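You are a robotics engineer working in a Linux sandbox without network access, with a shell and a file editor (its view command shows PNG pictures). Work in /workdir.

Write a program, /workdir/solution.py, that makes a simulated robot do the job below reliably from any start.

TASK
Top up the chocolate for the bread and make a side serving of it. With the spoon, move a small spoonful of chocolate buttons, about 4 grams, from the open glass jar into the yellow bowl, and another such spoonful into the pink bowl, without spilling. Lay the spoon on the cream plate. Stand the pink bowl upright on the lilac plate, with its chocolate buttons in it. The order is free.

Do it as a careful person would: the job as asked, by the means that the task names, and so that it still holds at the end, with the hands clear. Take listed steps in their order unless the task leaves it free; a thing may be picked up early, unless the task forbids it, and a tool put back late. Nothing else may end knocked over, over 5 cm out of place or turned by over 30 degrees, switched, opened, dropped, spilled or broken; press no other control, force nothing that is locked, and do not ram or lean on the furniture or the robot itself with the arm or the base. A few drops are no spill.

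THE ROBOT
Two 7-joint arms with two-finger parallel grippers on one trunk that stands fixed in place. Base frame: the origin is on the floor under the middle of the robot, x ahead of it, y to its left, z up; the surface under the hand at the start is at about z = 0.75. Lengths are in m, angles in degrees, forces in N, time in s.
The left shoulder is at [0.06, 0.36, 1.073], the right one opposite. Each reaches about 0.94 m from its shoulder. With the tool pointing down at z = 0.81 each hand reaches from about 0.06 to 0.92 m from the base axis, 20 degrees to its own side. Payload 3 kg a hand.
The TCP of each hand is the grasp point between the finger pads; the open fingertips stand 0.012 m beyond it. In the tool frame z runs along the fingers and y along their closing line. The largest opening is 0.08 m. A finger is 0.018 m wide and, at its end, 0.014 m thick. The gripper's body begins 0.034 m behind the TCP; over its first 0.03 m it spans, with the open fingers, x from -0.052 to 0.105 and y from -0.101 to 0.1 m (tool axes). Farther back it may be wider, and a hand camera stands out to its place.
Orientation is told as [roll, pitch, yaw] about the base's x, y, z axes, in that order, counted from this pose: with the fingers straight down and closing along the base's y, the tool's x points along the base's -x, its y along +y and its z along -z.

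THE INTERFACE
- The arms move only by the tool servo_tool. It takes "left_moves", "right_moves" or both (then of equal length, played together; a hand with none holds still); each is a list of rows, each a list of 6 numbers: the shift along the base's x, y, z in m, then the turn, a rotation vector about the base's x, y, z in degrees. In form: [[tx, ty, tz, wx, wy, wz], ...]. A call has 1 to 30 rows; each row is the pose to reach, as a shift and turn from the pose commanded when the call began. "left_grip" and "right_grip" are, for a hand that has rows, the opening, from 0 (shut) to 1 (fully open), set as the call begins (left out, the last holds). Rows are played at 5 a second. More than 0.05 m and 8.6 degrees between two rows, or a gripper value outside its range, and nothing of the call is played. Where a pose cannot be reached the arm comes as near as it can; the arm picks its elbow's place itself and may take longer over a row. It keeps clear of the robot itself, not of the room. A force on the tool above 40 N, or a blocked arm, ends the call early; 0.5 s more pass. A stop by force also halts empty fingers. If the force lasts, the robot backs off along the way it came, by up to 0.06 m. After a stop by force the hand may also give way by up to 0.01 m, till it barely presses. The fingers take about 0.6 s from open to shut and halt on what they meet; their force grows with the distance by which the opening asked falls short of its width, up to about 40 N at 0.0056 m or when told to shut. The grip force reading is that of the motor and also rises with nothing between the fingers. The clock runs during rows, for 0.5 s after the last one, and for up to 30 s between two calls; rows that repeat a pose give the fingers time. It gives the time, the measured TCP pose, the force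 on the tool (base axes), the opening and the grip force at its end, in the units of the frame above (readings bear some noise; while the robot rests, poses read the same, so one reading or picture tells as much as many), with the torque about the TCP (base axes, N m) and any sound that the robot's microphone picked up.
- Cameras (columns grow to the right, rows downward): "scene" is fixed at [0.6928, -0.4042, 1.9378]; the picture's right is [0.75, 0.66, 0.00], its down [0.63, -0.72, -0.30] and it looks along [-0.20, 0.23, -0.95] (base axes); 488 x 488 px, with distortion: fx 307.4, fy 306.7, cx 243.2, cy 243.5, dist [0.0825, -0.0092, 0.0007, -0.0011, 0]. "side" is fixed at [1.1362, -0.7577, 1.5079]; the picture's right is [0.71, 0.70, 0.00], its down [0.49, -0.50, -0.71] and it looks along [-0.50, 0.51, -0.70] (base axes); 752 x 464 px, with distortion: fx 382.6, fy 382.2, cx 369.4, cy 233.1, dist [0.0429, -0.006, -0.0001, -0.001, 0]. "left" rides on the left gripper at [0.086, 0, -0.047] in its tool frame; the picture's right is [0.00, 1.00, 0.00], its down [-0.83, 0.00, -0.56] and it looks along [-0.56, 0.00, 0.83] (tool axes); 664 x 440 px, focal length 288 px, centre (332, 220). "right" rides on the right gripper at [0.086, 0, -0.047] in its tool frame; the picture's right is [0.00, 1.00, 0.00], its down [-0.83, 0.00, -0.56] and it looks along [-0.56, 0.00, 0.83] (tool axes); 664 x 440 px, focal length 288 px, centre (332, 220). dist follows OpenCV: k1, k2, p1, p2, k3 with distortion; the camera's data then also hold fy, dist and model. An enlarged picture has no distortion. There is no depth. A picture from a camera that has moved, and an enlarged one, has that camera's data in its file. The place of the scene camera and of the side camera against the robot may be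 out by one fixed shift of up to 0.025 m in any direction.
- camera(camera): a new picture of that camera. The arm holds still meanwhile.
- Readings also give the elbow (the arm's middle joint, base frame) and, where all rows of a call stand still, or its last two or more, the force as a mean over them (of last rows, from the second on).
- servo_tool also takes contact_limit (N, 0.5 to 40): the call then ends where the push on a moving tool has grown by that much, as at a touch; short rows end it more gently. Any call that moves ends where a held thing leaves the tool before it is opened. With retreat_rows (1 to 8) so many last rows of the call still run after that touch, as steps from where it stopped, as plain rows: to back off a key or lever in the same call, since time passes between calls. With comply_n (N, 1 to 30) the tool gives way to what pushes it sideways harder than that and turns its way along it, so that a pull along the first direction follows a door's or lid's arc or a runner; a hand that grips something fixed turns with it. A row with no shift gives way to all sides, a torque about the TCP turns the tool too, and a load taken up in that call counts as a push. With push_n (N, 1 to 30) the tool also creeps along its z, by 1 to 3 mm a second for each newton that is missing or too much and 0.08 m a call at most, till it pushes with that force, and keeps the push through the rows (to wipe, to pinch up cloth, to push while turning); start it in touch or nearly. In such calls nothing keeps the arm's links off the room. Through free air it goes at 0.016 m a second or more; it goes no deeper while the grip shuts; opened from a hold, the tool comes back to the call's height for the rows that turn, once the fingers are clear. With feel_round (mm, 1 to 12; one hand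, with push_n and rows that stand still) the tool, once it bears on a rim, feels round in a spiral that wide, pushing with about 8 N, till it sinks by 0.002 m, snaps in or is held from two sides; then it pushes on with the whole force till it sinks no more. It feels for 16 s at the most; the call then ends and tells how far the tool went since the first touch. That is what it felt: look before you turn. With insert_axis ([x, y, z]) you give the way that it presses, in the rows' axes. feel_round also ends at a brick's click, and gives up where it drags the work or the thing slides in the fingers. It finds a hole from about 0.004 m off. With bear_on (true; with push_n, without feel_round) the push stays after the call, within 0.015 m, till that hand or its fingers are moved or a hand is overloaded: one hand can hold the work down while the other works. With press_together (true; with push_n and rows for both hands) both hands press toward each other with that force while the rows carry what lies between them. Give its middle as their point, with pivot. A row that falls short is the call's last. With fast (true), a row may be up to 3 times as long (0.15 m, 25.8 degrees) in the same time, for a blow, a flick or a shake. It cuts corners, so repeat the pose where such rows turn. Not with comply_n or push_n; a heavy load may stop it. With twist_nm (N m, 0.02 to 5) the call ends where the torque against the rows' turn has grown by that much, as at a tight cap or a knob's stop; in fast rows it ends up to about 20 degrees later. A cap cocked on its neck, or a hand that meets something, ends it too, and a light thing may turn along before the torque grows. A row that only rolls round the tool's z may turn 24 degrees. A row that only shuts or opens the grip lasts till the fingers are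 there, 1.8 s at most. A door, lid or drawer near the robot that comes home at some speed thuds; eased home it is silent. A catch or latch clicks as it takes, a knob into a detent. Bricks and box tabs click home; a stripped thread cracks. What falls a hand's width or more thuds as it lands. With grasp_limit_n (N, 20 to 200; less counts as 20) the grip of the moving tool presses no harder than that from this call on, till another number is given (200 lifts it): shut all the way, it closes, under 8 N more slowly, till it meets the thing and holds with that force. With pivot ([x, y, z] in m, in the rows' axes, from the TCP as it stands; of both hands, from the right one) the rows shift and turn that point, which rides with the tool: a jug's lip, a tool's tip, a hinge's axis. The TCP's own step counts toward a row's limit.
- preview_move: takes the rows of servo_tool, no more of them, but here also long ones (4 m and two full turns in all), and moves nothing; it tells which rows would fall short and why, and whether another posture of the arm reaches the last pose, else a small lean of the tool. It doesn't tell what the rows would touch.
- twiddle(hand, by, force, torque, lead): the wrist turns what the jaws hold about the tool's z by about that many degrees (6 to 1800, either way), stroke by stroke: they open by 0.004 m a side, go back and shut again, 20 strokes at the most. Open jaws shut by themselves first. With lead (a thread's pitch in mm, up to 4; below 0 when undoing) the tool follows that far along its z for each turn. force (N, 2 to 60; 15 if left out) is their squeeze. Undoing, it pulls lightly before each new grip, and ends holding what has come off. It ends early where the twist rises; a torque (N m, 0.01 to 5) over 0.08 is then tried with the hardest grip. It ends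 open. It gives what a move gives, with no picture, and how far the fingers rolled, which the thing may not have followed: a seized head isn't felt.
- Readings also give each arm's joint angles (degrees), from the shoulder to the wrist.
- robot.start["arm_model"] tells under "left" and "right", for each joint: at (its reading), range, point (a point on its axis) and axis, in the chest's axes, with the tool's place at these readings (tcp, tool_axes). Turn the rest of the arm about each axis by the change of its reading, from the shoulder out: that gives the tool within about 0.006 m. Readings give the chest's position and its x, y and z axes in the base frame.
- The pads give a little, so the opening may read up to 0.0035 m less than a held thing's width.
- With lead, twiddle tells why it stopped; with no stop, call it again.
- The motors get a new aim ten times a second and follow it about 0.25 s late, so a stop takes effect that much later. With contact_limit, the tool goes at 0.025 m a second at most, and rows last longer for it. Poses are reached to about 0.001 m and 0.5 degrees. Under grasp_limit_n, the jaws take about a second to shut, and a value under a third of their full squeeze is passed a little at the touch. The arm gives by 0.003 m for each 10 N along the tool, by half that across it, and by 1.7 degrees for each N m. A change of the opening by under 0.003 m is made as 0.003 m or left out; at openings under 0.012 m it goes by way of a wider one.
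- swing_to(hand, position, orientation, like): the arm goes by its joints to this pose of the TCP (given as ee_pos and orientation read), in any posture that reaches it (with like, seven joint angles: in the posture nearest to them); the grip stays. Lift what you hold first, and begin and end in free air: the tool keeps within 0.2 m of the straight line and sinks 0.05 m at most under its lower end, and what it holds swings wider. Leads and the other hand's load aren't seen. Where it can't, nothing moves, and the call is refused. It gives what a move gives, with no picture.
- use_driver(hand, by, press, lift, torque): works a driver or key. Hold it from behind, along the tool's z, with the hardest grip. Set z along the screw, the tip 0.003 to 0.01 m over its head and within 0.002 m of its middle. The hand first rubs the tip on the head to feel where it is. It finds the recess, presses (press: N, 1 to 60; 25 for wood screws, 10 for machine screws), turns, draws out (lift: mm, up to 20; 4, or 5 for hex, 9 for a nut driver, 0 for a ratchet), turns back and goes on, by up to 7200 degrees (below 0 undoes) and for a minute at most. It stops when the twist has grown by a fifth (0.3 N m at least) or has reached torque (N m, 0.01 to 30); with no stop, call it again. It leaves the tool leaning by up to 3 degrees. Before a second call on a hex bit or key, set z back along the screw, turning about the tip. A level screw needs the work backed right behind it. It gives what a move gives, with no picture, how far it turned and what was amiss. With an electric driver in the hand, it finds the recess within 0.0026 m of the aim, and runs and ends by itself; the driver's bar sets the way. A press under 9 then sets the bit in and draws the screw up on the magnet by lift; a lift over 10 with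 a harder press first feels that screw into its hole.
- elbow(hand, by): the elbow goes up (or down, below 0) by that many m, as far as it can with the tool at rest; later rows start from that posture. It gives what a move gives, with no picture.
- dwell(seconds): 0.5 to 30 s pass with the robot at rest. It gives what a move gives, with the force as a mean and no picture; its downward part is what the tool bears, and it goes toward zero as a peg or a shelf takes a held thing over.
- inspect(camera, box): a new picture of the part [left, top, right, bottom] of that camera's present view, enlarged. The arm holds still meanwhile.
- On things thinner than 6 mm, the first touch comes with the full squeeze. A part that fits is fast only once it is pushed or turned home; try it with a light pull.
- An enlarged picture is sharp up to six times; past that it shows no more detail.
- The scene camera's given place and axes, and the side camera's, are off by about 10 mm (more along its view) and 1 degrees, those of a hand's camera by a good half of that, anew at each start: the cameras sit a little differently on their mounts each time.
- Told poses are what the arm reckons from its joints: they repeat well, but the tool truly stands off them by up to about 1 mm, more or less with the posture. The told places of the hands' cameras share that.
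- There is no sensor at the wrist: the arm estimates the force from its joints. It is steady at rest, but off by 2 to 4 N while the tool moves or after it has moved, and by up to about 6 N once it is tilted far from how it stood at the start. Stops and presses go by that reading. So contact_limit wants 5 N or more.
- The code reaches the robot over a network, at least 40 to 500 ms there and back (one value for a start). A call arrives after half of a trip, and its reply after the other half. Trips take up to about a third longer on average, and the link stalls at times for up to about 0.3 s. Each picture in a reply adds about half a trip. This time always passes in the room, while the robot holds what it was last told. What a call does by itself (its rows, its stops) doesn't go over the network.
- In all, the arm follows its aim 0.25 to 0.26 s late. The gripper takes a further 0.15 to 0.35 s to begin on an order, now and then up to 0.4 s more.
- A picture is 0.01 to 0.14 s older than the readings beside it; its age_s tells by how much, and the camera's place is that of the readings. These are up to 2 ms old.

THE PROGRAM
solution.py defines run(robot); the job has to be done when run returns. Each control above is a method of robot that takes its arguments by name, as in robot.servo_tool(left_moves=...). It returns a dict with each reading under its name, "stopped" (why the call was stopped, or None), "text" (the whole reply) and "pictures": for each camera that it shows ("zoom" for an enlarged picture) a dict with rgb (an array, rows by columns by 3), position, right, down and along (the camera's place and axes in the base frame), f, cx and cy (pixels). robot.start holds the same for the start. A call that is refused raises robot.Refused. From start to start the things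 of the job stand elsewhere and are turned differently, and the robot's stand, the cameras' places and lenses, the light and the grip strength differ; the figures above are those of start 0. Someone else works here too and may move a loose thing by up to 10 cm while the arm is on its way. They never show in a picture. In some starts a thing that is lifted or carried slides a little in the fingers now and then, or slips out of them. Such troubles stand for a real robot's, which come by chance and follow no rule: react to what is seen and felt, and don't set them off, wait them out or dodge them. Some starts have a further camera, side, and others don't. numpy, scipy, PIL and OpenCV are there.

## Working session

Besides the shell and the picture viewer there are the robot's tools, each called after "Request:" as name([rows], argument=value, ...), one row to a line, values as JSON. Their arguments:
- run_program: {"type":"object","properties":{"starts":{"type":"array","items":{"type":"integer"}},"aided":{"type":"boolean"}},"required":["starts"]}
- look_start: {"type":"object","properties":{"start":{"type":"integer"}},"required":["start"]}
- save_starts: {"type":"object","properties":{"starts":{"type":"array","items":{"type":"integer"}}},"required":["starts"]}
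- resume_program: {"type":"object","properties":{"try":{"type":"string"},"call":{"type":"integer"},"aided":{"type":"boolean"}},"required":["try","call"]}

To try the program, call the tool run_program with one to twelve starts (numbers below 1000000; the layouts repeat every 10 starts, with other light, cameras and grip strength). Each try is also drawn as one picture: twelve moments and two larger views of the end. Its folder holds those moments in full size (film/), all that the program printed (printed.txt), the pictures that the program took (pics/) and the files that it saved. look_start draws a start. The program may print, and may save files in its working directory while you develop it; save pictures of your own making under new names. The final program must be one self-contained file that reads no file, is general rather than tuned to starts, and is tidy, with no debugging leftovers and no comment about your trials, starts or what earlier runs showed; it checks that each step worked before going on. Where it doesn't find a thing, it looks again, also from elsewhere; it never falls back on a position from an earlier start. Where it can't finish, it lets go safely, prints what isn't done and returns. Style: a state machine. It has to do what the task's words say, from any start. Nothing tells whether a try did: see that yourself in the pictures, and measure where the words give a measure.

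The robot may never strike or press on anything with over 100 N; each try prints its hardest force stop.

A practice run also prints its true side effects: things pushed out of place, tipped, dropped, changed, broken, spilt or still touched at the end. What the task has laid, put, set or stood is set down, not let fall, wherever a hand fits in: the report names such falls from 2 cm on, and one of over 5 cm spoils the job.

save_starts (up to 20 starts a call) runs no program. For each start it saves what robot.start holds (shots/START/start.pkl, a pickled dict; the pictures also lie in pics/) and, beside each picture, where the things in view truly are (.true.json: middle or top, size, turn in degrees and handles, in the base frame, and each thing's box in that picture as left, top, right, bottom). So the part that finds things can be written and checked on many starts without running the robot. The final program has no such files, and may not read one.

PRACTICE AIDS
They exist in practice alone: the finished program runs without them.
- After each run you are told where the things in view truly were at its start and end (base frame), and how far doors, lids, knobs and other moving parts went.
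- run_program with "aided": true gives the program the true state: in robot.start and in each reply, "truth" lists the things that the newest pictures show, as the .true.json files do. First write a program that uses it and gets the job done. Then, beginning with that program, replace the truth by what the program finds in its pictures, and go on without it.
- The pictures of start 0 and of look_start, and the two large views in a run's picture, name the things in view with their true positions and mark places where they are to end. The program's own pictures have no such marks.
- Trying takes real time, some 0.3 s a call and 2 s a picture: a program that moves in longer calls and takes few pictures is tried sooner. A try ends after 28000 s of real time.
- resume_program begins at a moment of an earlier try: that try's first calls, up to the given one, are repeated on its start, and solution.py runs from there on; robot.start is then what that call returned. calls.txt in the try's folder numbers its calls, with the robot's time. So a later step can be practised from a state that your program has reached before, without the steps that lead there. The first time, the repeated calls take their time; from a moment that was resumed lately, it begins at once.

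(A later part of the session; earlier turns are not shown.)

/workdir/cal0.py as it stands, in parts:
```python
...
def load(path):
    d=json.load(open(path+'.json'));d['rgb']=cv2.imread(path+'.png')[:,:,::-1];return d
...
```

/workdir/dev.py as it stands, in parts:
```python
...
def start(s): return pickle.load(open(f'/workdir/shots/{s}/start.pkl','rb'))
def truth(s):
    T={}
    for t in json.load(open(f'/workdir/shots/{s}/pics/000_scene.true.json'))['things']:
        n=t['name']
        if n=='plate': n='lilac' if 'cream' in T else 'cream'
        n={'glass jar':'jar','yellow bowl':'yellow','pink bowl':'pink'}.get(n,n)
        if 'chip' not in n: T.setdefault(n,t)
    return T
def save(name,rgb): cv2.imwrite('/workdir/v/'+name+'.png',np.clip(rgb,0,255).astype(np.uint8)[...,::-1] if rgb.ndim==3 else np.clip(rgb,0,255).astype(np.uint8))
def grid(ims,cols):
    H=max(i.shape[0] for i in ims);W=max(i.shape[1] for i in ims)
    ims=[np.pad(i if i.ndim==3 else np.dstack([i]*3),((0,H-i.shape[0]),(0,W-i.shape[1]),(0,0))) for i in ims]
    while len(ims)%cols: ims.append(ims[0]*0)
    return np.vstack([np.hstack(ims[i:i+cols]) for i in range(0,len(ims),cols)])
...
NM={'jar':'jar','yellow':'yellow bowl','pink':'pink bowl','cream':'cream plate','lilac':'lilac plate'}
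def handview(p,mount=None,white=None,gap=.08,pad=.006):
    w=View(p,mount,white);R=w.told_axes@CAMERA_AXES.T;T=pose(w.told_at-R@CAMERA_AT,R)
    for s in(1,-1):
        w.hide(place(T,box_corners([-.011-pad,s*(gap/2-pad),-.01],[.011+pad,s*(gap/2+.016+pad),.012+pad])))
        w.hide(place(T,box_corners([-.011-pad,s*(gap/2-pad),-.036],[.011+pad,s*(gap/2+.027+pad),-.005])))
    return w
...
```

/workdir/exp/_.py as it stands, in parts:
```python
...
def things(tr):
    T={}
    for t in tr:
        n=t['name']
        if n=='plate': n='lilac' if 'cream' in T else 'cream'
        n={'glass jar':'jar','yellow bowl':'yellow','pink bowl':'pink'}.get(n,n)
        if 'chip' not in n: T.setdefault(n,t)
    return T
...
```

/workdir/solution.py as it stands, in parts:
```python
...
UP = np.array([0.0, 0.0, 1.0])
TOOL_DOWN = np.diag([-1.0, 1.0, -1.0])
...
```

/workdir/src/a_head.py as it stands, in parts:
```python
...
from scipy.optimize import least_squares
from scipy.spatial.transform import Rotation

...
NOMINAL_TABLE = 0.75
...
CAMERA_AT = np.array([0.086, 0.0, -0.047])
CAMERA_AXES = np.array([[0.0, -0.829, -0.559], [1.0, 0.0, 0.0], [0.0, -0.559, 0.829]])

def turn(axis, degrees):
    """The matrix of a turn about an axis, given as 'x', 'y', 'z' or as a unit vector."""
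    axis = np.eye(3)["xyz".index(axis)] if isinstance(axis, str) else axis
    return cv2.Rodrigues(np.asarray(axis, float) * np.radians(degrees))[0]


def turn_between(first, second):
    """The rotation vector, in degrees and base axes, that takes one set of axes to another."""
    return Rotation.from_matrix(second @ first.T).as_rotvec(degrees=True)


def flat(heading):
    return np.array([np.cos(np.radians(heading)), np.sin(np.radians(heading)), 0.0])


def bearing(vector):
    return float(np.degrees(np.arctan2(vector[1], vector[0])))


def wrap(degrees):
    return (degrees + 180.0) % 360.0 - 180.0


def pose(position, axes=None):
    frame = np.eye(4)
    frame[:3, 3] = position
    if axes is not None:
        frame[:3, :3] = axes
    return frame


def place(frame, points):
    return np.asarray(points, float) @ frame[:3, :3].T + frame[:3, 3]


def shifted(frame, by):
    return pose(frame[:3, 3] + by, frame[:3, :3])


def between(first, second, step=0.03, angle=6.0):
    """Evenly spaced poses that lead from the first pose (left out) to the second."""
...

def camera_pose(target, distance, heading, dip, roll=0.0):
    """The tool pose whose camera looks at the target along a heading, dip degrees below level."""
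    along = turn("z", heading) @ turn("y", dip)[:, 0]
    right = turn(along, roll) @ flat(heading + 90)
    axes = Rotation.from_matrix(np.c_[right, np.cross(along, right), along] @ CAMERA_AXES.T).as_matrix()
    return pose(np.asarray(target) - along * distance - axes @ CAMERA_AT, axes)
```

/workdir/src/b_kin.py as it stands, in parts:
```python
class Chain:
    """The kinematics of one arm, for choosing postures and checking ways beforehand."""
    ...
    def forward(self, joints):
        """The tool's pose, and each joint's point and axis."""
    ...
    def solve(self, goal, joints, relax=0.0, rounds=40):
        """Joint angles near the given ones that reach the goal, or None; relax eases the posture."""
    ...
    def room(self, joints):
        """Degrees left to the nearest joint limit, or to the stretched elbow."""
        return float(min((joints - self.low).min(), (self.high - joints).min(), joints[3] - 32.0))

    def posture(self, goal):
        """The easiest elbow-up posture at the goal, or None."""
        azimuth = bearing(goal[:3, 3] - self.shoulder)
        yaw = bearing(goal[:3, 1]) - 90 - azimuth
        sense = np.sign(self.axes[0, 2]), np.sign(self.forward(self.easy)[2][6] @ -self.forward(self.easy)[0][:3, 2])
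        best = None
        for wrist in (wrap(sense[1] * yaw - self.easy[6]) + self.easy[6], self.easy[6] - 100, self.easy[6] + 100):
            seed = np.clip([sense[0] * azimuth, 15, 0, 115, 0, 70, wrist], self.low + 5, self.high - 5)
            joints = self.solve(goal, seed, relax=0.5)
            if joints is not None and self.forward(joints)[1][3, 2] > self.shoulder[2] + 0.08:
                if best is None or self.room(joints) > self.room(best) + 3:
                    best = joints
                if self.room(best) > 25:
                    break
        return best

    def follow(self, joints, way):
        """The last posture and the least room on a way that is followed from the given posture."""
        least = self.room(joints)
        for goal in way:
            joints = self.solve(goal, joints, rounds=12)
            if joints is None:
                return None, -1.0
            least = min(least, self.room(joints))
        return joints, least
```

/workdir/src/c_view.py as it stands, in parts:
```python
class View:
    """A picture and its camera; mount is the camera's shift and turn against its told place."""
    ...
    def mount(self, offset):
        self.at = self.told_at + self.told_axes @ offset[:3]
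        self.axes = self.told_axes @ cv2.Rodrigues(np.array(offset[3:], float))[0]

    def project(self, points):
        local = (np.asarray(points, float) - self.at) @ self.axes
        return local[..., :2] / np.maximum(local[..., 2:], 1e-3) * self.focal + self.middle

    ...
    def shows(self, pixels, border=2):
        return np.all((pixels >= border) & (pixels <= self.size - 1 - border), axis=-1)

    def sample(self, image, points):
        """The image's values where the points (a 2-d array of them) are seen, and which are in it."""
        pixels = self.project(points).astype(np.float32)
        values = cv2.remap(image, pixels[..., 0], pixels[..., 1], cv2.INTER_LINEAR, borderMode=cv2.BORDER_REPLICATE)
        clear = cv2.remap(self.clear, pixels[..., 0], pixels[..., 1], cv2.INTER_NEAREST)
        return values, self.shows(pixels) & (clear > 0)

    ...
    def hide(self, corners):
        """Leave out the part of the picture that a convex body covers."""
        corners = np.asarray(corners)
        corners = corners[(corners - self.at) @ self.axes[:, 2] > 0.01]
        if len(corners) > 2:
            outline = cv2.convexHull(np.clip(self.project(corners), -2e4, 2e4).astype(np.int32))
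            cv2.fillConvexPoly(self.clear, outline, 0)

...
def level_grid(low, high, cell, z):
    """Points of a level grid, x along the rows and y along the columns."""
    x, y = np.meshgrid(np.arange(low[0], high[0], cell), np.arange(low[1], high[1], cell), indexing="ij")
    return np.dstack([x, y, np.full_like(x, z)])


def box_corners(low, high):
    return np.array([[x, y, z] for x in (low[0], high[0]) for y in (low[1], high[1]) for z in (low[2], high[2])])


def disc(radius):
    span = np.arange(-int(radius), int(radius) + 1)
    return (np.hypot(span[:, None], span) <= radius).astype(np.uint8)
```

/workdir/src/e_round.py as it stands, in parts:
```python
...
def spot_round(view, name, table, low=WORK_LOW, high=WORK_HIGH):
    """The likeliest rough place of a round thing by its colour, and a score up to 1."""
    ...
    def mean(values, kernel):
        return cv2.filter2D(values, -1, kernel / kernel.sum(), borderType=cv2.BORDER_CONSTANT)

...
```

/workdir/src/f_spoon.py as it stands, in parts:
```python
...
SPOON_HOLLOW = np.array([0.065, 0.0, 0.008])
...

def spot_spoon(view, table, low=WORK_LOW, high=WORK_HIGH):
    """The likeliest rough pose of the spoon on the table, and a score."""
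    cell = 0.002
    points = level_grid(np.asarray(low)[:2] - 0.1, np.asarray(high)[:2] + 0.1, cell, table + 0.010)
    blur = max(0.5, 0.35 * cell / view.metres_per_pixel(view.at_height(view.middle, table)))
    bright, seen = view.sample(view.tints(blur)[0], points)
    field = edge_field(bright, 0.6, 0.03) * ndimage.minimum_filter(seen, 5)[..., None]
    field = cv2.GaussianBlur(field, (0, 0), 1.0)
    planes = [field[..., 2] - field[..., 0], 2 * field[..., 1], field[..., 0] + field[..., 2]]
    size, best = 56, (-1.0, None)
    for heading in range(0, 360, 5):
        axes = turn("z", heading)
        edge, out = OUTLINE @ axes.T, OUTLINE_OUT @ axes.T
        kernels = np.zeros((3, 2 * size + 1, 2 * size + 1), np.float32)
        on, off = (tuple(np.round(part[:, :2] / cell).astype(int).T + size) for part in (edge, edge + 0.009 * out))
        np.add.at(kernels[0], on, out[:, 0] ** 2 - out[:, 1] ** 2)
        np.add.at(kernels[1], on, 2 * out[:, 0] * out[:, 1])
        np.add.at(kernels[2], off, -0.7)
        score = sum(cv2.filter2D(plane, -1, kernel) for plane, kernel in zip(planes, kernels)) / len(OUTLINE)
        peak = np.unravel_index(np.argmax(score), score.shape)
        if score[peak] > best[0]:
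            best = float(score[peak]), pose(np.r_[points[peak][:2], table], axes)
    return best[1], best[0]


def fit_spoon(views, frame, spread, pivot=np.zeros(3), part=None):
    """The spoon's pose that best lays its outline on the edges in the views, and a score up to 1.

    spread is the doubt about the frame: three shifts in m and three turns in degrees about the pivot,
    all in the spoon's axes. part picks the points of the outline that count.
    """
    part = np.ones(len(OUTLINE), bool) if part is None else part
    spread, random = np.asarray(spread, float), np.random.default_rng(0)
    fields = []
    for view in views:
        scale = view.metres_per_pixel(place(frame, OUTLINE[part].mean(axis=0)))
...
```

View /workdir/start0/pics/000_side.png

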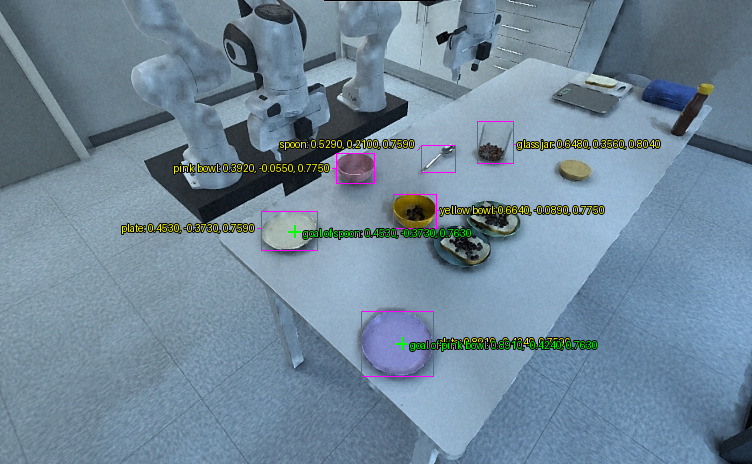

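```bash
cd /workdir && python3 - <<'E'
from dev import *
for s in range(10):
    T=truth(s)
    print(s,{k:(np.round(v['centre'],3).tolist()[:2],round(v.get('yaw',0))) if k=='spoon' else np.round(v['centre'],3).tolist()[:2] for k,v in T.items()})
ims=[]
for s in range(10,16):
    V=pickle.load(open(f'runs/007_start{s}/views.pkl','rb'))
    ims.append(V['overL']['rgb'])
save('a',grid(ims,2))
E
```

```text
0 {'spoon': ([0.529, 0.21], 92), 'jar': [0.648, 0.356], 'yellow': [0.664, -0.089], 'pink': [0.392, -0.055], 'cream': [0.453, -0.373], 'lilac': [0.891, -0.424]}
1 {'spoon': ([0.406, 0.185], -21), 'jar': [0.64, 0.45], 'yellow': [0.606, 0.037], 'pink': [0.353, 0.005], 'cream': [0.435, -0.343], 'lilac': [0.851, -0.228]}
2 {'spoon': ([0.381, 0.19], -61), 'jar': [0.535, 0.208], 'yellow': [0.556, -0.064], 'pink': [0.395, -0.054], 'cream': [0.453, -0.443], 'lilac': [0.752, -0.362]}
3 {'spoon': ([0.465, 0.255], -113), 'jar': [0.59, 0.331], 'yellow': [0.467, 0.053], 'pink': [0.345, -0.225], 'cream': [0.555, -0.167], 'lilac': [0.739, -0.453]}
4 {'spoon': ([0.422, 0.238], 89), 'jar': [0.667, 0.27], 'yellow': [0.636, -0.08], 'pink': [0.38, -0.028], 'cream': [0.504, -0.297], 'lilac': [0.783, -0.358]}
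5 {'spoon': ([0.342, 0.181], -79), 'jar': [0.703, 0.314], 'yellow': [0.61, 0.012], 'pink': [0.388, -0.092], 'cream': [0.458, -0.313], 'lilac': [0.767, -0.453]}
6 {'spoon': ([0.433, 0.225], -28), 'jar': [0.557, 0.454], 'yellow': [0.617, 0.018], 'pink': [0.442, 0.033], 'cream': [0.471, -0.264], 'lilac': [0.75, -0.299]}
7 {'spoon': ([0.416, 0.23], 18), 'jar': [0.678, 0.238], 'yellow': [0.632, -0.018], 'pink': [0.388, -0.086], 'cream': [0.452, -0.317], 'lilac': [0.935, -0.288]}
8 {'spoon': ([0.373, 0.258], 49), 'jar': [0.582, 0.299], 'yellow': [0.556, -0.013], 'pink': [0.293, -0.049], 'cream': [0.4, -0.367], 'lilac': [0.81, -0.365]}
9 {'spoon': ([0.317, 0.321], 104), 'jar': [0.592, 0.412], 'yellow': [0.454, -0.023], 'pink': [0.409, 0.129], 'cream': [0.34, -0.28], 'lilac': [0.634, -0.408]}
```

View /workdir/v/a.png

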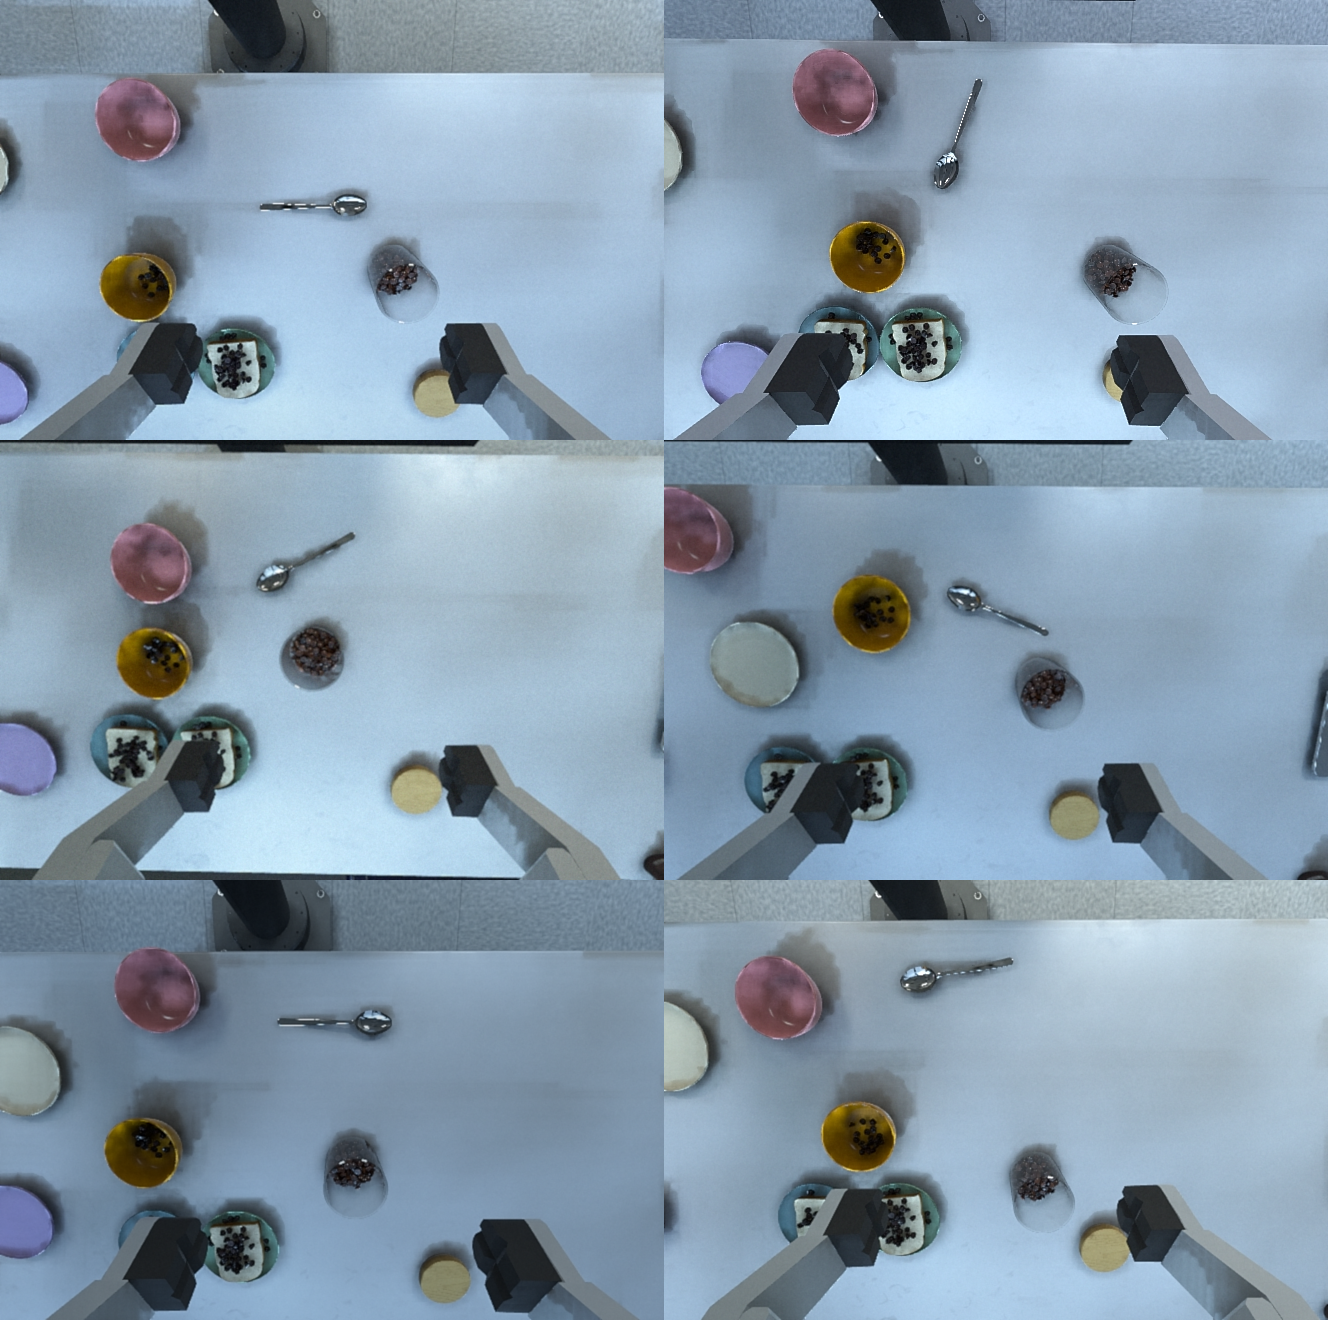

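```bash
cd /workdir && python3 - <<'E'
from dev import *
V=pickle.load(open('runs/003_start0/views.pkl','rb'))
print(list(V.keys()))
E
ls runs/006_start2 runs/006_start2/pics | head -40; cat runs/006_start2/calls.txt | head -5
```

```text
['jar0', 'jar0_z', 'jar1', 'jar1_z', 'jar2', 'jar2_z', 'jar3', 'jar3_z', 'jar4', 'jar4_z', 'sp0', 'sp0_z', 'sp1', 'sp1_z', 'sp2', 'sp2_z', 'sp3', 'sp3_z', 'scale', 'scale_z', 'pink0', 'pink0_z', 'pink1', 'pink1_z', 'cream0', 'cream0_z', 'lilac1', 'lilac1_z', 'grip_side', 'grip_side_z', 'grip_front', 'grip_front_z']
runs/006_start2:
calls.txt
film
film.png
pics
printed.txt
solution.py

runs/006_start2/pics:
000_left.json
000_left.png
000_right.json
000_right.png
000_scene.json
000_scene.png
000_side.json
000_side.png
018_zoom.json
018_zoom.png
021_zoom.json
021_zoom.png
037_zoom.json
037_zoom.png
040_zoom.json
040_zoom.png
056_zoom.json
056_zoom.png
059_zoom.json
059_zoom.png
075_zoom.json
075_zoom.png
078_zoom.json
078_zoom.png
091_zoom.json
091_zoom.png
093_zoom.json
093_zoom.png
095_zoom.json
095_zoom.png
097_zoom.json
1 2.7 s swing_to
2 4.2 s servo_tool
3 5.6 s servo_tool
4 7.4 s servo_tool
5 8.8 s servo_tool
```

```bash
cd /workdir && python3 - <<'E'
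from dev import *
V=pickle.load(open('runs/003_start0/views.pkl','rb'))
ims=[V[k]['rgb'] for k in('grip_side','grip_front')]+[cv2.imread(f'runs/006_start2/pics/{n}_zoom.png')[...,::-1] for n in('021','059')]
save('a',grid(ims,2))
E
```

```text
(no output)
```

View /workdir/v/a.png

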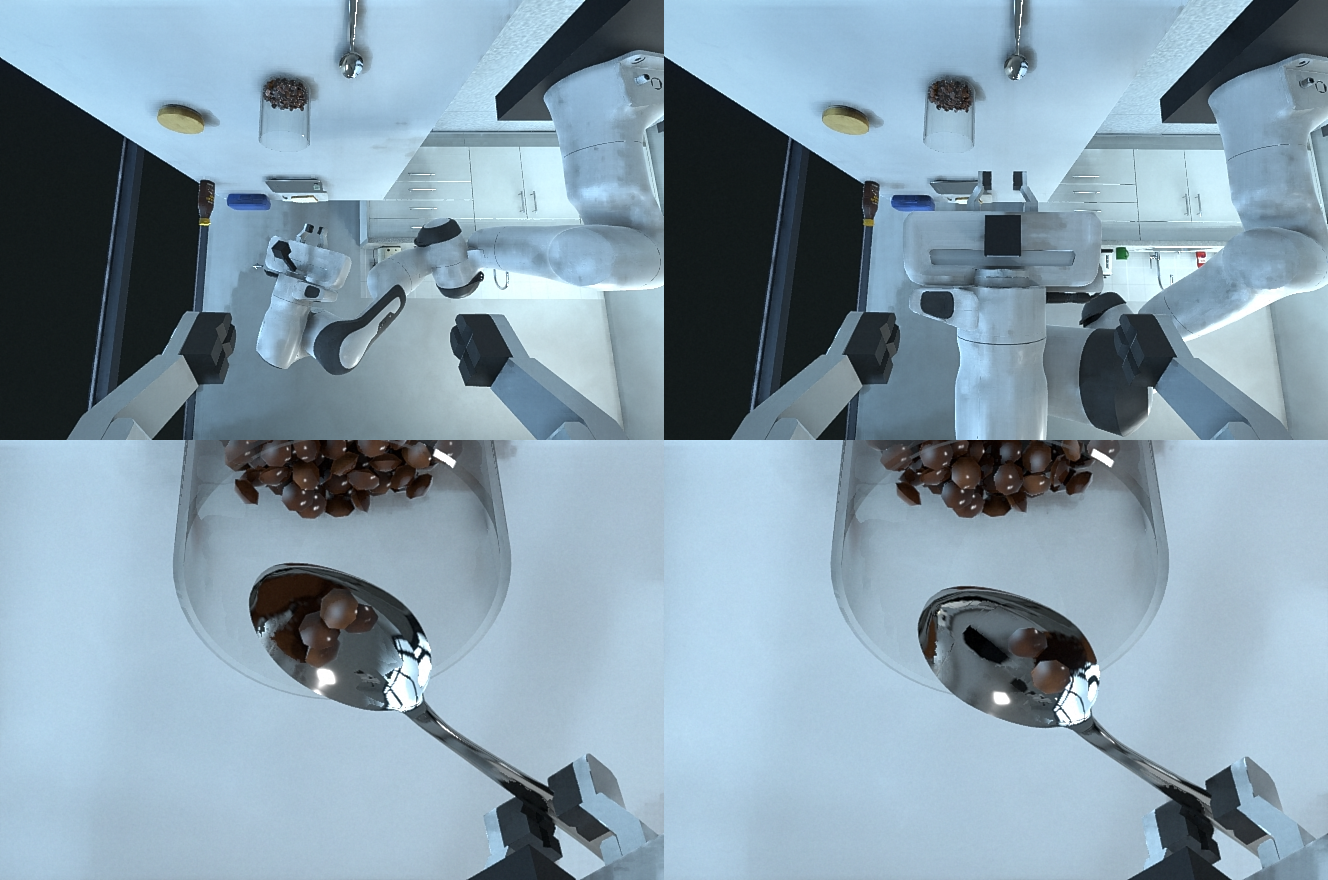

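```bash
cd /workdir && python3 - <<'E'
import re
s=open('src/f_spoon.py').read()
a=s.index('def spot_spoon');b=s.index('def fit_spoon')
new='''def spot_spoon(view, table, low=WORK_LOW, high=WORK_HIGH):
    """The likeliest rough pose of the spoon, as a glinting grey shape on a plain ground, and a score up to 1."""
    cell = 0.002
    points = level_grid(np.asarray(low)[:2] - 0.12, np.asarray(high)[:2] + 0.12, cell, table + 0.010)
    tints, seen = view.sample(np.dstack(view.tints(0.6)), points)
    bright = tints[..., 0]
    ground = cv2.medianBlur(np.clip(bright * 60 + 180, 0, 255).astype(np.uint8), 41) / 60.0 - 3.0
    marked = np.clip((np.abs(bright - ground) - 0.2) / 0.25, 0, 1).astype(np.float32) * seen
    marked = cv2.morphologyEx(marked, cv2.MORPH_CLOSE, disc(2))
    metal = marked * (np.abs(tints[..., 1]) < 0.3) * (np.abs(tints[..., 2]) < 0.35) * (ground > -0.8)
    stem = cv2.GaussianBlur(cv2.dilate(metal, disc(1)), (0, 0), 1.0)
    around = cv2.GaussianBlur(np.maximum(marked, 0.3 * ~seen).astype(np.float32), (0, 0), 1.0)
    filled = cv2.filter2D(metal, -1, disc(8) / np.float32(disc(8).sum()))
    starts = np.argwhere((filled > 0.3) & (filled > cv2.dilate(filled, disc(4)) - 0.12))
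    starts = starts[np.argsort(-filled[tuple(starts.T)])[:3000]]
    handle = np.c_[np.linspace(-0.155, -0.035, 15), np.zeros(15), np.zeros(15)]
    ring = np.array([flat(angle) * [0.044, 0.033, 0] for angle in range(-140, 141, 20)])
    beside = np.r_[handle + [0, 0.018, 0], handle - [0, 0.018, 0], [[-0.175, 0, 0], [-0.185, 0, 0]] * 3]

    def read(image, offsets):
        at = starts[:, None] + np.round(offsets[:, :2] / cell).astype(int)
        return image[np.clip(at[..., 0], 0, image.shape[0] - 1), np.clip(at[..., 1], 0, image.shape[1] - 1)].mean(axis=1)

    best = 0.0, None
    for heading in range(0, 360, 3) if len(starts) else ():
        axes = turn("z", heading)
        score = np.minimum(filled[tuple(starts.T)] - read(around, ring @ axes.T), 0.7) / 0.7
        score = np.maximum(score, 0) * (read(stem, handle @ axes.T) - read(around, beside @ axes.T))
        if score.max() > best[0]:
            hollow = np.r_[points[tuple(starts[score.argmax()])][:2], table]
            best = float(score.max()), pose(hollow - axes[:, 0] * SPOON_HOLLOW[0], axes)
    return best[1], best[0]


'''
open('src/f_spoon.py','w').write(s[:a]+new+s[b:])
E
cat > t3.py <<'E'
from dev import *
import time
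M=pickle.load(open('mounts.pkl','rb'))
for s in range(10,20):
    V=pickle.load(open(f'runs/007_start{s}/views.pkl','rb'));T=V['truth']
    c=np.array(T['spoon']['centre']);yaw=T['spoon']['yaw']
    out=[]
    st=start(s)['pictures']
    for k in('overL','overR','spoon0','jar2','lilacR','scene','side'):
        if k in V: w=handview(V[k],M[s,'pink' if k[-1]=='R' else 'jar'])
        elif k in st: w=View(st[k])
        else: continue
        t=time.time();F,sc=spot_spoon(w,.75)
        vis=w.shows(w.project(c))
        out.append(f"{k}{'' if vis else '(x)'} {sc:.2f} "+(f"{np.linalg.norm((F[:3,3]-c)[:2])*1000:.0f}/{wrap(bearing(F[:3,0])-yaw):.0f}" if F is not None else ''))
    print(s,' | '.join(out),f'{time.time()-t:.1f}s')
E
python3 t3.py
```

```text
10 overL 0.95 2/1 | overR 0.95 14/-2 | spoon0 0.99 3/1 | jar2 0.31 300/112 | scene 0.92 21/-2 | side 0.83 700/-86 0.6s
11 overL 0.99 6/-0 | overR 0.80 12/-0 | spoon0 1.00 1/-0 | jar2(x) 0.25 492/132 | scene 0.80 391/-171 | side 0.55 400/162 0.6s
12 overL 0.99 5/-2 | overR 0.51 21/4 | spoon0 0.99 3/-2 | jar2 0.29 356/-98 | lilacR(x) 0.25 499/70 | scene 0.90 10/-2 | side 0.78 24/-8 0.6s
13 overL 0.88 4/2 | overR 0.37 532/119 | spoon0 0.97 0/2 | jar2 0.32 673/32 | lilacR(x) 0.17 514/-76 | scene 0.74 824/-70 | side 0.83 564/113 0.6s
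14 overL 0.96 2/1 | overR 0.59 443/178 | spoon0 0.99 3/1 | jar2 0.70 2/7 | lilacR(x) 0.20 629/163 | scene 0.73 836/-86 | side 0.95 484/-95 0.6s
15 overL 0.96 3/-2 | overR 0.80 22/-2 | spoon0 0.98 2/1 | jar2(x) 0.28 526/-170 | lilacR(x) 0.26 569/-110 | scene 0.83 173/49 | side 0.67 560/79 0.7s
16 overL 0.97 6/1 | overR 0.64 11/-2 | spoon0 0.98 2/1 | jar2 0.17 460/166 | lilacR(x) 0.29 538/-98 | scene 0.83 142/-173 | side 0.55 582/58 0.6s
17 overL 0.87 12/3 | overR 0.96 3/6 | spoon0 0.89 15/3 | jar2 0.39 21/0 | scene 0.85 372/-30 | side 0.93 834/-12 0.6s
18 overL 0.98 3/2 | overR 0.34 514/-55 | spoon0 0.97 4/-1 | jar2 0.80 18/2 | lilacR(x) 0.24 516/-40 | scene 0.88 182/101 | side 0.75 839/-52 0.6s
19 overL 0.93 2/-2 | overR(x) 0.38 593/-113 | spoon0 0.96 8/1 | jar2 0.23 463/16 | lilacR(x) 0.20 781/-17 | scene 0.86 42/-2 | side 0.93 22/4 0.6s
```

```bash
cd /workdir && cat > t3.py <<'E'
from dev import *
st=start(0)
for side in('left','right'):
    ch=Chain(st['arm_model'][side],np.array(st['chest position']))
    t,p,a=ch.forward(np.array(st[side+'_joint angles']))
    print(p,t[:3,3],ch.low,ch.high)
ch=Chain(st['arm_model']['left'],np.array(st['chest position']))
cr=Chain(st['arm_model']['right'],np.array(st['chest position']))
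def rm(c,g):
    q=c.posture(g);return None if q is None else round(c.room(q))
for s in range(10):
    T=truth(s);S=pose([*T['spoon']['centre'][:2],.75],turn('z',T['spoon']['yaw']))
    G=S@pose([-.035,0,.0128],TOOL_DOWN)
    C=np.array([*T['cream']['centre'][:2],.765]);az=bearing(C-ch.shoulder)
    lay=[rm(ch,pose(C-flat(az)*.06+UP*z,turn('z',az)@turn('y',p)@TOOL_DOWN)) for z,p in((.015,0),(.1,0),(.015,-10))]
    print(s,'grasp L',rm(ch,G),'R',rm(cr,G),'lay',lay,round(np.linalg.norm((C-ch.shoulder)[:2]),3))
E
python3 t3.py
```

```text
[[0.0599 0.36   1.073 ]
 [0.0599 0.36   1.073 ]
 [0.0485 0.3621 1.3888]
 [0.128  0.3401 1.3918]
 [0.4882 0.2406 1.2712]
 [0.4882 0.2406 1.2712]
 [0.573  0.2172 1.1642]] [0.573  0.217  1.0642] [-164.  -99. -164.    6. -164.  -33. -209.] [164.  99. 164. 174. 164. 179. 119.]
[[ 0.0599 -0.36    1.073 ]
 [ 0.0599 -0.36    1.073 ]
 [-0.0466 -0.3621  1.3705]
 [ 0.0307 -0.354   1.3983]
 [ 0.3795 -0.3262  1.2198]
 [ 0.3795 -0.3262  1.2198]
 [ 0.467  -0.32    1.1126]] [ 0.4668 -0.3201  1.0126] [-164.  -99. -164.    6. -164.  -33. -209.] [164.  99. 164. 174. 164. 179. 119.]
0 grasp L 36 R 45 lay [None, 31, 41] 0.832
1 grasp L 13 R 48 lay [43, 46, 47] 0.797
2 grasp L 10 R 20 lay [None, None, None] 0.894
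3 grasp L 26 R None lay [55, 65, 54] 0.723
4 grasp L 23 R 52 lay [44, 48, 48] 0.793
5 grasp L 6 R 24 lay [46, 51, 49] 0.782
6 grasp L 14 R 41 lay [52, 61, 54] 0.747
7 grasp L 14 R 53 lay [46, 51, 49] 0.782
8 grasp L 11 R 54 lay [42, 44, 46] 0.803
9 grasp L 10 R 47 lay [58, 67, 51] 0.699
```

```bash
cd /workdir && python3 - <<'E'
s=open('src/a_head.py').read()
s=s.replace("from scipy.spatial.transform import Rotation","from scipy.spatial.distance import cdist\nfrom scipy.spatial.transform import Rotation")
s=s.replace('''def turn(axis''','''class Trouble(Exception):
    """A step did not go as planned."""


def turn(axis''',1)
s=s.replace('''def camera_pose(''','''def through(poses, step=0.03, angle=6.0):
    """The way from the first pose (left out) through all the others."""
    return [goal for first, second in zip(poses, poses[1:]) for goal in between(first, second, step, angle)]


def apart(first, second):
    """How far two poses are from each other, in m and in degrees."""
    return np.linalg.norm(first[:3, 3] - second[:3, 3]), np.linalg.norm(turn_between(first[:3, :3], second[:3, :3]))


def span(first, second):
    """The level distance between two points."""
    return float(np.linalg.norm(np.asarray(first)[:2] - np.asarray(second)[:2]))


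def camera_pose(''',1)
open('src/a_head.py','w').write(s)
s=open('src/b_kin.py').read()
s=s.replace('''        """The easiest elbow-up posture at the goal, or None."""
''','''        """The easiest elbow-up posture at the goal, or None."""
        if np.linalg.norm(goal[:3, 3] - 0.21 * goal[:3, 2] - self.shoulder) > 0.81:
            return None
''')
a=s.index('    def follow')
s=s[:a]+'''    def follow(self, joints, way):
        """The postures on a way that is followed from the given one, or None where it can't be."""
        postures = []
        for goal in way:
            joints = self.solve(goal, joints, rounds=12)
            if joints is None:
                return None
            postures.append(joints)
        return postures
'''
open('src/b_kin.py','w').write(s)
E
git mv 2>/dev/null; mv src/d_arm.py /tmp/d_arm_old.py
cat > src/g_arm.py <<'E'


def box_points(low, high, spacing=0.02):
    """Points all over the faces of a box."""
    lines = [np.linspace(a, b, 2 + int(abs(b - a) / spacing)) for a, b in zip(low, high)]
    points = np.stack(np.meshgrid(*lines), -1).reshape(-1, 3)
    return points[np.any(np.isclose(points, low) | np.isclose(points, high), axis=1)]


HAND_BOXES = [((-0.034, -0.102, -0.125), (0.034, 0.102, -0.034)), ((0.034, -0.03, -0.075), (0.106, 0.03, -0.034))]
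HAND_POINTS = np.concatenate([box_points(*box) for box in HAND_BOXES])
JOINT_ROOM = 5.0
ARM_GAP = 0.06


def finger_boxes(gap, pad=0.0):
    for side in (1, -1):
        yield (-0.010 - pad, side * (gap / 2 - pad), -0.010), (0.010 + pad, side * (gap / 2 + 0.015 + pad), 0.012 + pad)
        yield (-0.011 - pad, side * (gap / 2 - pad), -0.036), (0.011 + pad, side * (gap / 2 + 0.027 + pad), -0.010 + pad)


class Arm:
    """One arm: its readings, its moves and its camera."""

    def __init__(self, rig, side):
        self.rig, self.robot, self.side = rig, rig.robot, side
        self.chain = Chain(self.robot.start["arm_model"][side], np.array(self.robot.start["chest position"]))
        self.rest = pose([0.36, 1.45 * self.chain.shoulder[1], 1.12], TOOL_DOWN)
        self.mount, self.white = np.zeros(6), None
        self.load = np.zeros((0, 3))

    @property
    def other(self):
        return self.rig.right if self is self.rig.left else self.rig.left

    @property
    def pose(self):
        reading = self.rig.reading
        axes = Rotation.from_euler("xyz", reading[self.side + "_orientation"], degrees=True).as_matrix()
        return pose(reading[self.side + "_ee_pos"], axes @ TOOL_DOWN)

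    @property
    def joints(self):
        return np.array(self.rig.reading[self.side + "_joint angles"], float)

    @property
    def gap(self):
        return float(self.rig.reading[self.side + "_finger_gap"])

    def shape(self, joints, whole=True):
        """Balls (middles and radii) that fill the arm; unless whole, without the fingers and their load."""
        tool, points, _ = self.chain.forward(joints)
        parts = [HAND_POINTS]
        if whole:
            parts += [self.load] + [box_corners(*box) for box in finger_boxes(self.gap)]
        hand = place(tool, np.concatenate(parts))
        bends = [points[0], points[2], points[3], points[4], place(tool, [0, 0, -0.21])]
        links = np.concatenate([np.linspace(a, b, 6) for a, b in zip(bends, bends[1:])]
                               + [place(tool, [[0, 0, -0.16], [0, 0, -0.26]])])
        return np.r_[hand, links], np.r_[np.zeros(len(hand)), np.full(len(links), 0.06)]

    def clearance(self, joints, whole=True):
        """The least distance to the table and the things on it."""
        return self.rig.room.clearance(*self.shape(joints, whole))

    def elbow_room(self, postures):
        """The least distance to the other arm, as that stands now."""
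        theirs, their_radii = self.other.shape(self.other.joints)
        return min((cdist(mine, theirs) - radii[:, None] - their_radii).min() for mine, radii in map(self.shape, postures))

    def posture(self, goal, margin=0.02, whole=True):
        """A posture at the goal that has room in the joints and is clear of the things, or None."""
        joints = self.chain.posture(goal)
        if joints is None or self.chain.room(joints) < JOINT_ROOM or self.clearance(joints, whole) < margin:
            return None
        return joints

    def ease(self, joints, way, margin=0.005, whole=False):
        """The least room in the joints on a way from the given posture; below 0 where the way is barred."""
        postures = self.chain.follow(joints, way)
        if postures is None or min(self.clearance(posture, whole) for posture in postures) < margin:
            return -1.0
        return min(map(self.chain.room, postures))

    def make_room(self, postures):
        """Send the other arm to rest if it is in the way of these postures."""
        if self.elbow_room(postures) < ARM_GAP:
            self.other.park()

    def send(self, way, opening=None, **options):
        """Go through the poses, a row each; tells why it was stopped, or None."""
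        if opening is not None:
            options[self.side + "_grip"] = float(np.clip(opening / 0.08, 0, 1))
        way = through([self.pose] + list(way), 0.045, 8.0)
        for part in np.array_split(np.arange(len(way)), int(np.ceil(len(way) / 30))):
            now = self.pose
            options[self.side + "_moves"] = [
                np.r_[way[k][:3, 3] - now[:3, 3], turn_between(now[:3, :3], way[k][:3, :3])].tolist() for k in part]
            stopped = self.rig.note(self.robot.servo_tool(**options))["stopped"]
            if stopped or apart(self.pose, way[part[-1]])[0] > 0.01:
                return stopped or "it fell short"
        return None

    def play(self, way, opening=None, **options):
        """Go through the poses and make sure that the last one is reached."""
        postures = self.chain.follow(self.joints, way[::2] + way[-1:])
        if postures is not None:
            self.make_room(postures)
        stopped = self.send(way, opening, **options)
        if not stopped and np.any(np.array(apart(self.pose, way[-1])) > (0.0015, 1.0)):
            stopped = self.send(way[-1:] * 2, **options)
        if stopped or np.any(np.array(apart(self.pose, way[-1])) > (0.004, 2.5)):
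            raise Trouble(f"the {self.side} arm was stopped: {stopped or 'it fell short'}")

    def move(self, goal, step=0.03, angle=6.0, **options):
        self.play(between(self.pose, goal, step, angle), **options)

    def grip(self, opening, **options):
        self.send([self.pose] * 5, opening, **options)

    def raised(self, goal, height):
        """The goal, lifted where need be till the hand and its load are that high over the table."""
        lowest = place(goal, np.r_[HAND_POINTS, self.load, [[0, 0.06, 0.012], [0, -0.06, 0.012]]])[:, 2].min()
        return shifted(goal, UP * max(0.0, self.rig.room.table + height - lowest))

    def travel(self, goal, joints, careful=True):
        """Go to a pose in the given posture: up into free air, across by the joints, and down."""
        if apart(self.pose, goal)[0] < 0.001 and np.abs(self.joints - joints).max() < 10:
            return
        for height in (0.16, 0.22, 0.30):
            start, over = self.raised(self.pose, height), self.raised(goal, height)
            first = self.chain.follow(self.joints, between(self.pose, start))
            last = self.chain.follow(joints, between(goal, over))
            if first is not None and last is not None:
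                across = list(np.linspace(first[-1], last[-1], 12))
                if min(map(self.clearance, across)) > 0.035:
                    break
        else:
            raise Trouble(f"the {self.side} arm has no free way")
        if careful:
            self.make_room(first + across + last + [joints])
        if apart(self.pose, start)[0] > 0.002:
            self.send(between(self.pose, start))
        self.swing(over, last[-1], careful)
        if apart(self.pose, goal)[0] > 0.002:
            self.move(goal)

    def swing(self, goal, joints, careful):
        angles = Rotation.from_matrix(goal[:3, :3] @ TOOL_DOWN).as_euler("xyz", degrees=True)
        order = dict(hand=self.side, position=goal[:3, 3].tolist(), orientation=angles.tolist(), like=joints.tolist())
        try:
            stopped = self.rig.note(self.robot.swing_to(**order))["stopped"]
        except self.robot.Refused:
            if careful:
                self.other.park()
            stopped = self.send(between(self.pose, goal))
        if stopped:
            raise Trouble(f"the {self.side} arm was stopped: {stopped}")

    def park(self):
        self.travel(self.rest, self.chain.posture(self.rest), careful=False)

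    def viewpoint(self, target, sights, beside=False):
        """The first pose and posture that give one of the sights (distance, heading, dip), or None.

        beside tells that the other arm stays where it is.
        """
        for distance, heading, dip in sights:
            for roll in (0, -60, 60, -120, 120, 180):
                goal = camera_pose(target, distance, heading, dip, roll)
                joints = self.posture(goal, 0.03)
                if joints is not None and self.chain.room(joints) > 10:
                    if not beside or self.elbow_room([joints]) > ARM_GAP + 0.02:
                        return goal, joints
        return None

    def look(self, point=None, radius=0.0):
        """A picture from the hand's camera; with a point, an enlarged one of what lies round it."""
        if point is None:
            picture = self.robot.camera(camera=self.side)["pictures"][self.side]
        else:
            lens = View(self.robot.start["pictures"][self.side], white=np.ones(3))
            local = (point - place(self.pose, CAMERA_AT)) @ self.pose[:3, :3] @ CAMERA_AXES - self.mount[:3]
            local = local @ cv2.Rodrigues(self.mount[3:])[0]
            half = lens.size / 2 * np.clip(radius * lens.focal[0] / local[2] / (lens.size[1] / 2), 1 / 6, 1)
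            middle = np.clip(local[:2] / local[2] * lens.focal + lens.middle, half, lens.size - half)
            box = np.round(np.r_[middle - half, middle + half]).astype(int).tolist()
            picture = self.robot.inspect(camera=self.side, box=box)["pictures"]["zoom"]
        view = View(picture, self.mount, self.white)
        for arm in (self, self.other):
            for box in list(finger_boxes(arm.gap, 0.005 if arm is self else 0.003)) + (HAND_BOXES if arm is not self else []):
                view.hide(place(arm.pose, box_corners(*box)))
        return view


class Room:
    """What is known of the table and of the round things on it."""

    def __init__(self):
        self.table, self.things = NOMINAL_TABLE, {}

    def clearance(self, points, radii=0.0, but=()):
        gaps = points[:, 2] - self.table
        for name, centre in self.things.items():
            if name not in but:
                out = np.linalg.norm(points[:, :2] - centre[:2], axis=1) - KINDS[name].radius - 0.0015
                over = points[:, 2] - centre[2] - KINDS[name].height - 0.0015
                outside = np.hypot(np.maximum(out, 0), np.maximum(over, 0))
                gaps = np.minimum(gaps, outside + np.minimum(np.maximum(out, over), 0))
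        return float((gaps - radii).min())


class Rig:
    """The robot, its newest readings and the room round it."""

    def __init__(self, robot):
        self.robot, self.reading, self.room = robot, dict(robot.start), Room()
        self.left, self.right = Arm(self, "left"), Arm(self, "right")

    def note(self, reply):
        self.reading.update(reply)
        return reply
E
python3 - <<'E'
from dev import *
st=start(0);print({k:(v if k!='rgb' else v.shape) for k,v in st['pictures']['left'].items()})
E
grep -n "resume\|arm_model" -r runs/*/printed.txt | head -3
```

```text
{'position': array([0.487 , 0.2165, 1.1105]), 'right': array([0.0006, 1.    , 0.0004]), 'down': array([ 0.828 , -0.0007,  0.5607]), 'along': array([ 0.5607,  0.0001, -0.828 ]), 'f': 288.0, 'cx': 332.0, 'cy': 220.0, 'age_s': 0.04, 'rgb': (440, 664, 3)}
```

```bash
cd /workdir && python3 - <<'E'
s=open('src/g_arm.py').read()
s=s.replace('''        self.mount, self.white = np.zeros(6), None
''','''        self.lens = View(self.robot.start["pictures"][side])
        self.mount, self.white = np.zeros(6), self.lens.white
''')
s=s.replace('''            lens = View(self.robot.start["pictures"][self.side], white=np.ones(3))
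''','''            lens = self.lens
''')
open('src/g_arm.py','w').write(s)
E
cat > t3.py <<'E'
from dev import *
M=pickle.load(open('mounts.pkl','rb'))
ims=[]
for s in range(10,20):
    V=pickle.load(open(f'runs/007_start{s}/views.pkl','rb'));T=V['truth']
    st=start(s)['pictures'];out=[]
    for k in('overL','overR','lilacR','creamR','yellowR','pink2'):
        if k not in V: continue
        side='right' if k[-1]=='R' or 'pink' in k else 'left'
        w=handview(V[k],None,View(st[side]).white)
        for n,N in NM.items():
            c,sc=spot_round(w,N,.75);e=span(c,T[n]['centre'])
            vis=w.shows(w.project(T[n]['centre']),15)
            if e>.04 and sc>.3:
                out.append(f'FALSE {k} {n} {sc:.2f} {c[:2].round(2)}')
                if sc>.5:
                    u=w.project(c+[0,0,.03]).astype(int);ims.append(np.pad(w.rgb,((80,80),(80,80),(0,0)))[np.clip(u[1],0,439):,np.clip(u[0],0,663):][:160,:160])
            elif vis and k[:4]=='over' and sc<.7: out.append(f'weak {k} {n} {sc:.2f}')
    print(s,out)
save('a',grid(ims,8))
E
python3 t3.py
```

```text
10 ['weak overL yellow 0.69', 'FALSE overL cream 0.65 [0.23 0.52]', 'FALSE overR jar 0.53 [ 0.28 -0.21]', 'FALSE yellowR jar 0.54 [ 0.82 -0.09]', 'FALSE yellowR cream 0.32 [0.28 0.08]']
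11 ['weak overL lilac 0.32', 'FALSE overR jar 0.49 [0.75 0.08]', 'FALSE creamR jar 0.36 [ 0.57 -0.02]', 'FALSE yellowR jar 0.67 [ 0.78 -0.03]', 'FALSE pink2 jar 0.44 [0.05 0.1 ]']
12 ['FALSE lilacR jar 0.34 [ 0.73 -0.12]', 'FALSE yellowR jar 0.60 [0.15 0.06]']
13 ['FALSE overR jar 0.36 [ 0.78 -0.12]', 'FALSE lilacR jar 0.40 [ 0.77 -0.14]', 'FALSE creamR jar 0.48 [ 0.78 -0.14]']
14 ['FALSE lilacR jar 0.52 [ 0.84 -0.08]', 'FALSE creamR jar 0.33 [ 0.6 -0.1]', 'FALSE yellowR jar 0.52 [ 0.83 -0.08]']
15 ['FALSE lilacR jar 0.42 [ 0.81 -0.11]', 'FALSE creamR jar 0.30 [ 0.58 -0.04]', 'FALSE yellowR jar 0.63 [0.79 0.05]', 'FALSE yellowR cream 0.33 [0.24 0.2 ]']
16 ['FALSE overR jar 0.39 [0.75 0.08]', 'FALSE lilacR jar 0.44 [ 0.98 -0.7 ]', 'FALSE pink2 jar 0.69 [0.07 0.02]', 'FALSE pink2 cream 0.35 [0.22 0.24]']
17 ['weak overL lilac 0.00', 'FALSE creamR jar 0.73 [ 0.57 -0.05]', 'FALSE yellowR jar 0.55 [0.84 0.05]', 'FALSE yellowR cream 0.32 [0.85 0.05]']
18 ['FALSE overR jar 0.93 [0.58 0.26]', 'FALSE lilacR jar 0.62 [ 0.74 -0.1 ]', 'FALSE creamR jar 0.33 [ 0.52 -0.06]', 'FALSE creamR yellow 0.41 [ 0.55 -0.06]', 'FALSE yellowR jar 0.68 [0.17 0.14]']
19 ['FALSE creamR jar 0.73 [ 0.15 -0.04]', 'FALSE yellowR jar 0.88 [0.14 0.17]', 'FALSE pink2 jar 0.68 [0.06 0.06]']
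```

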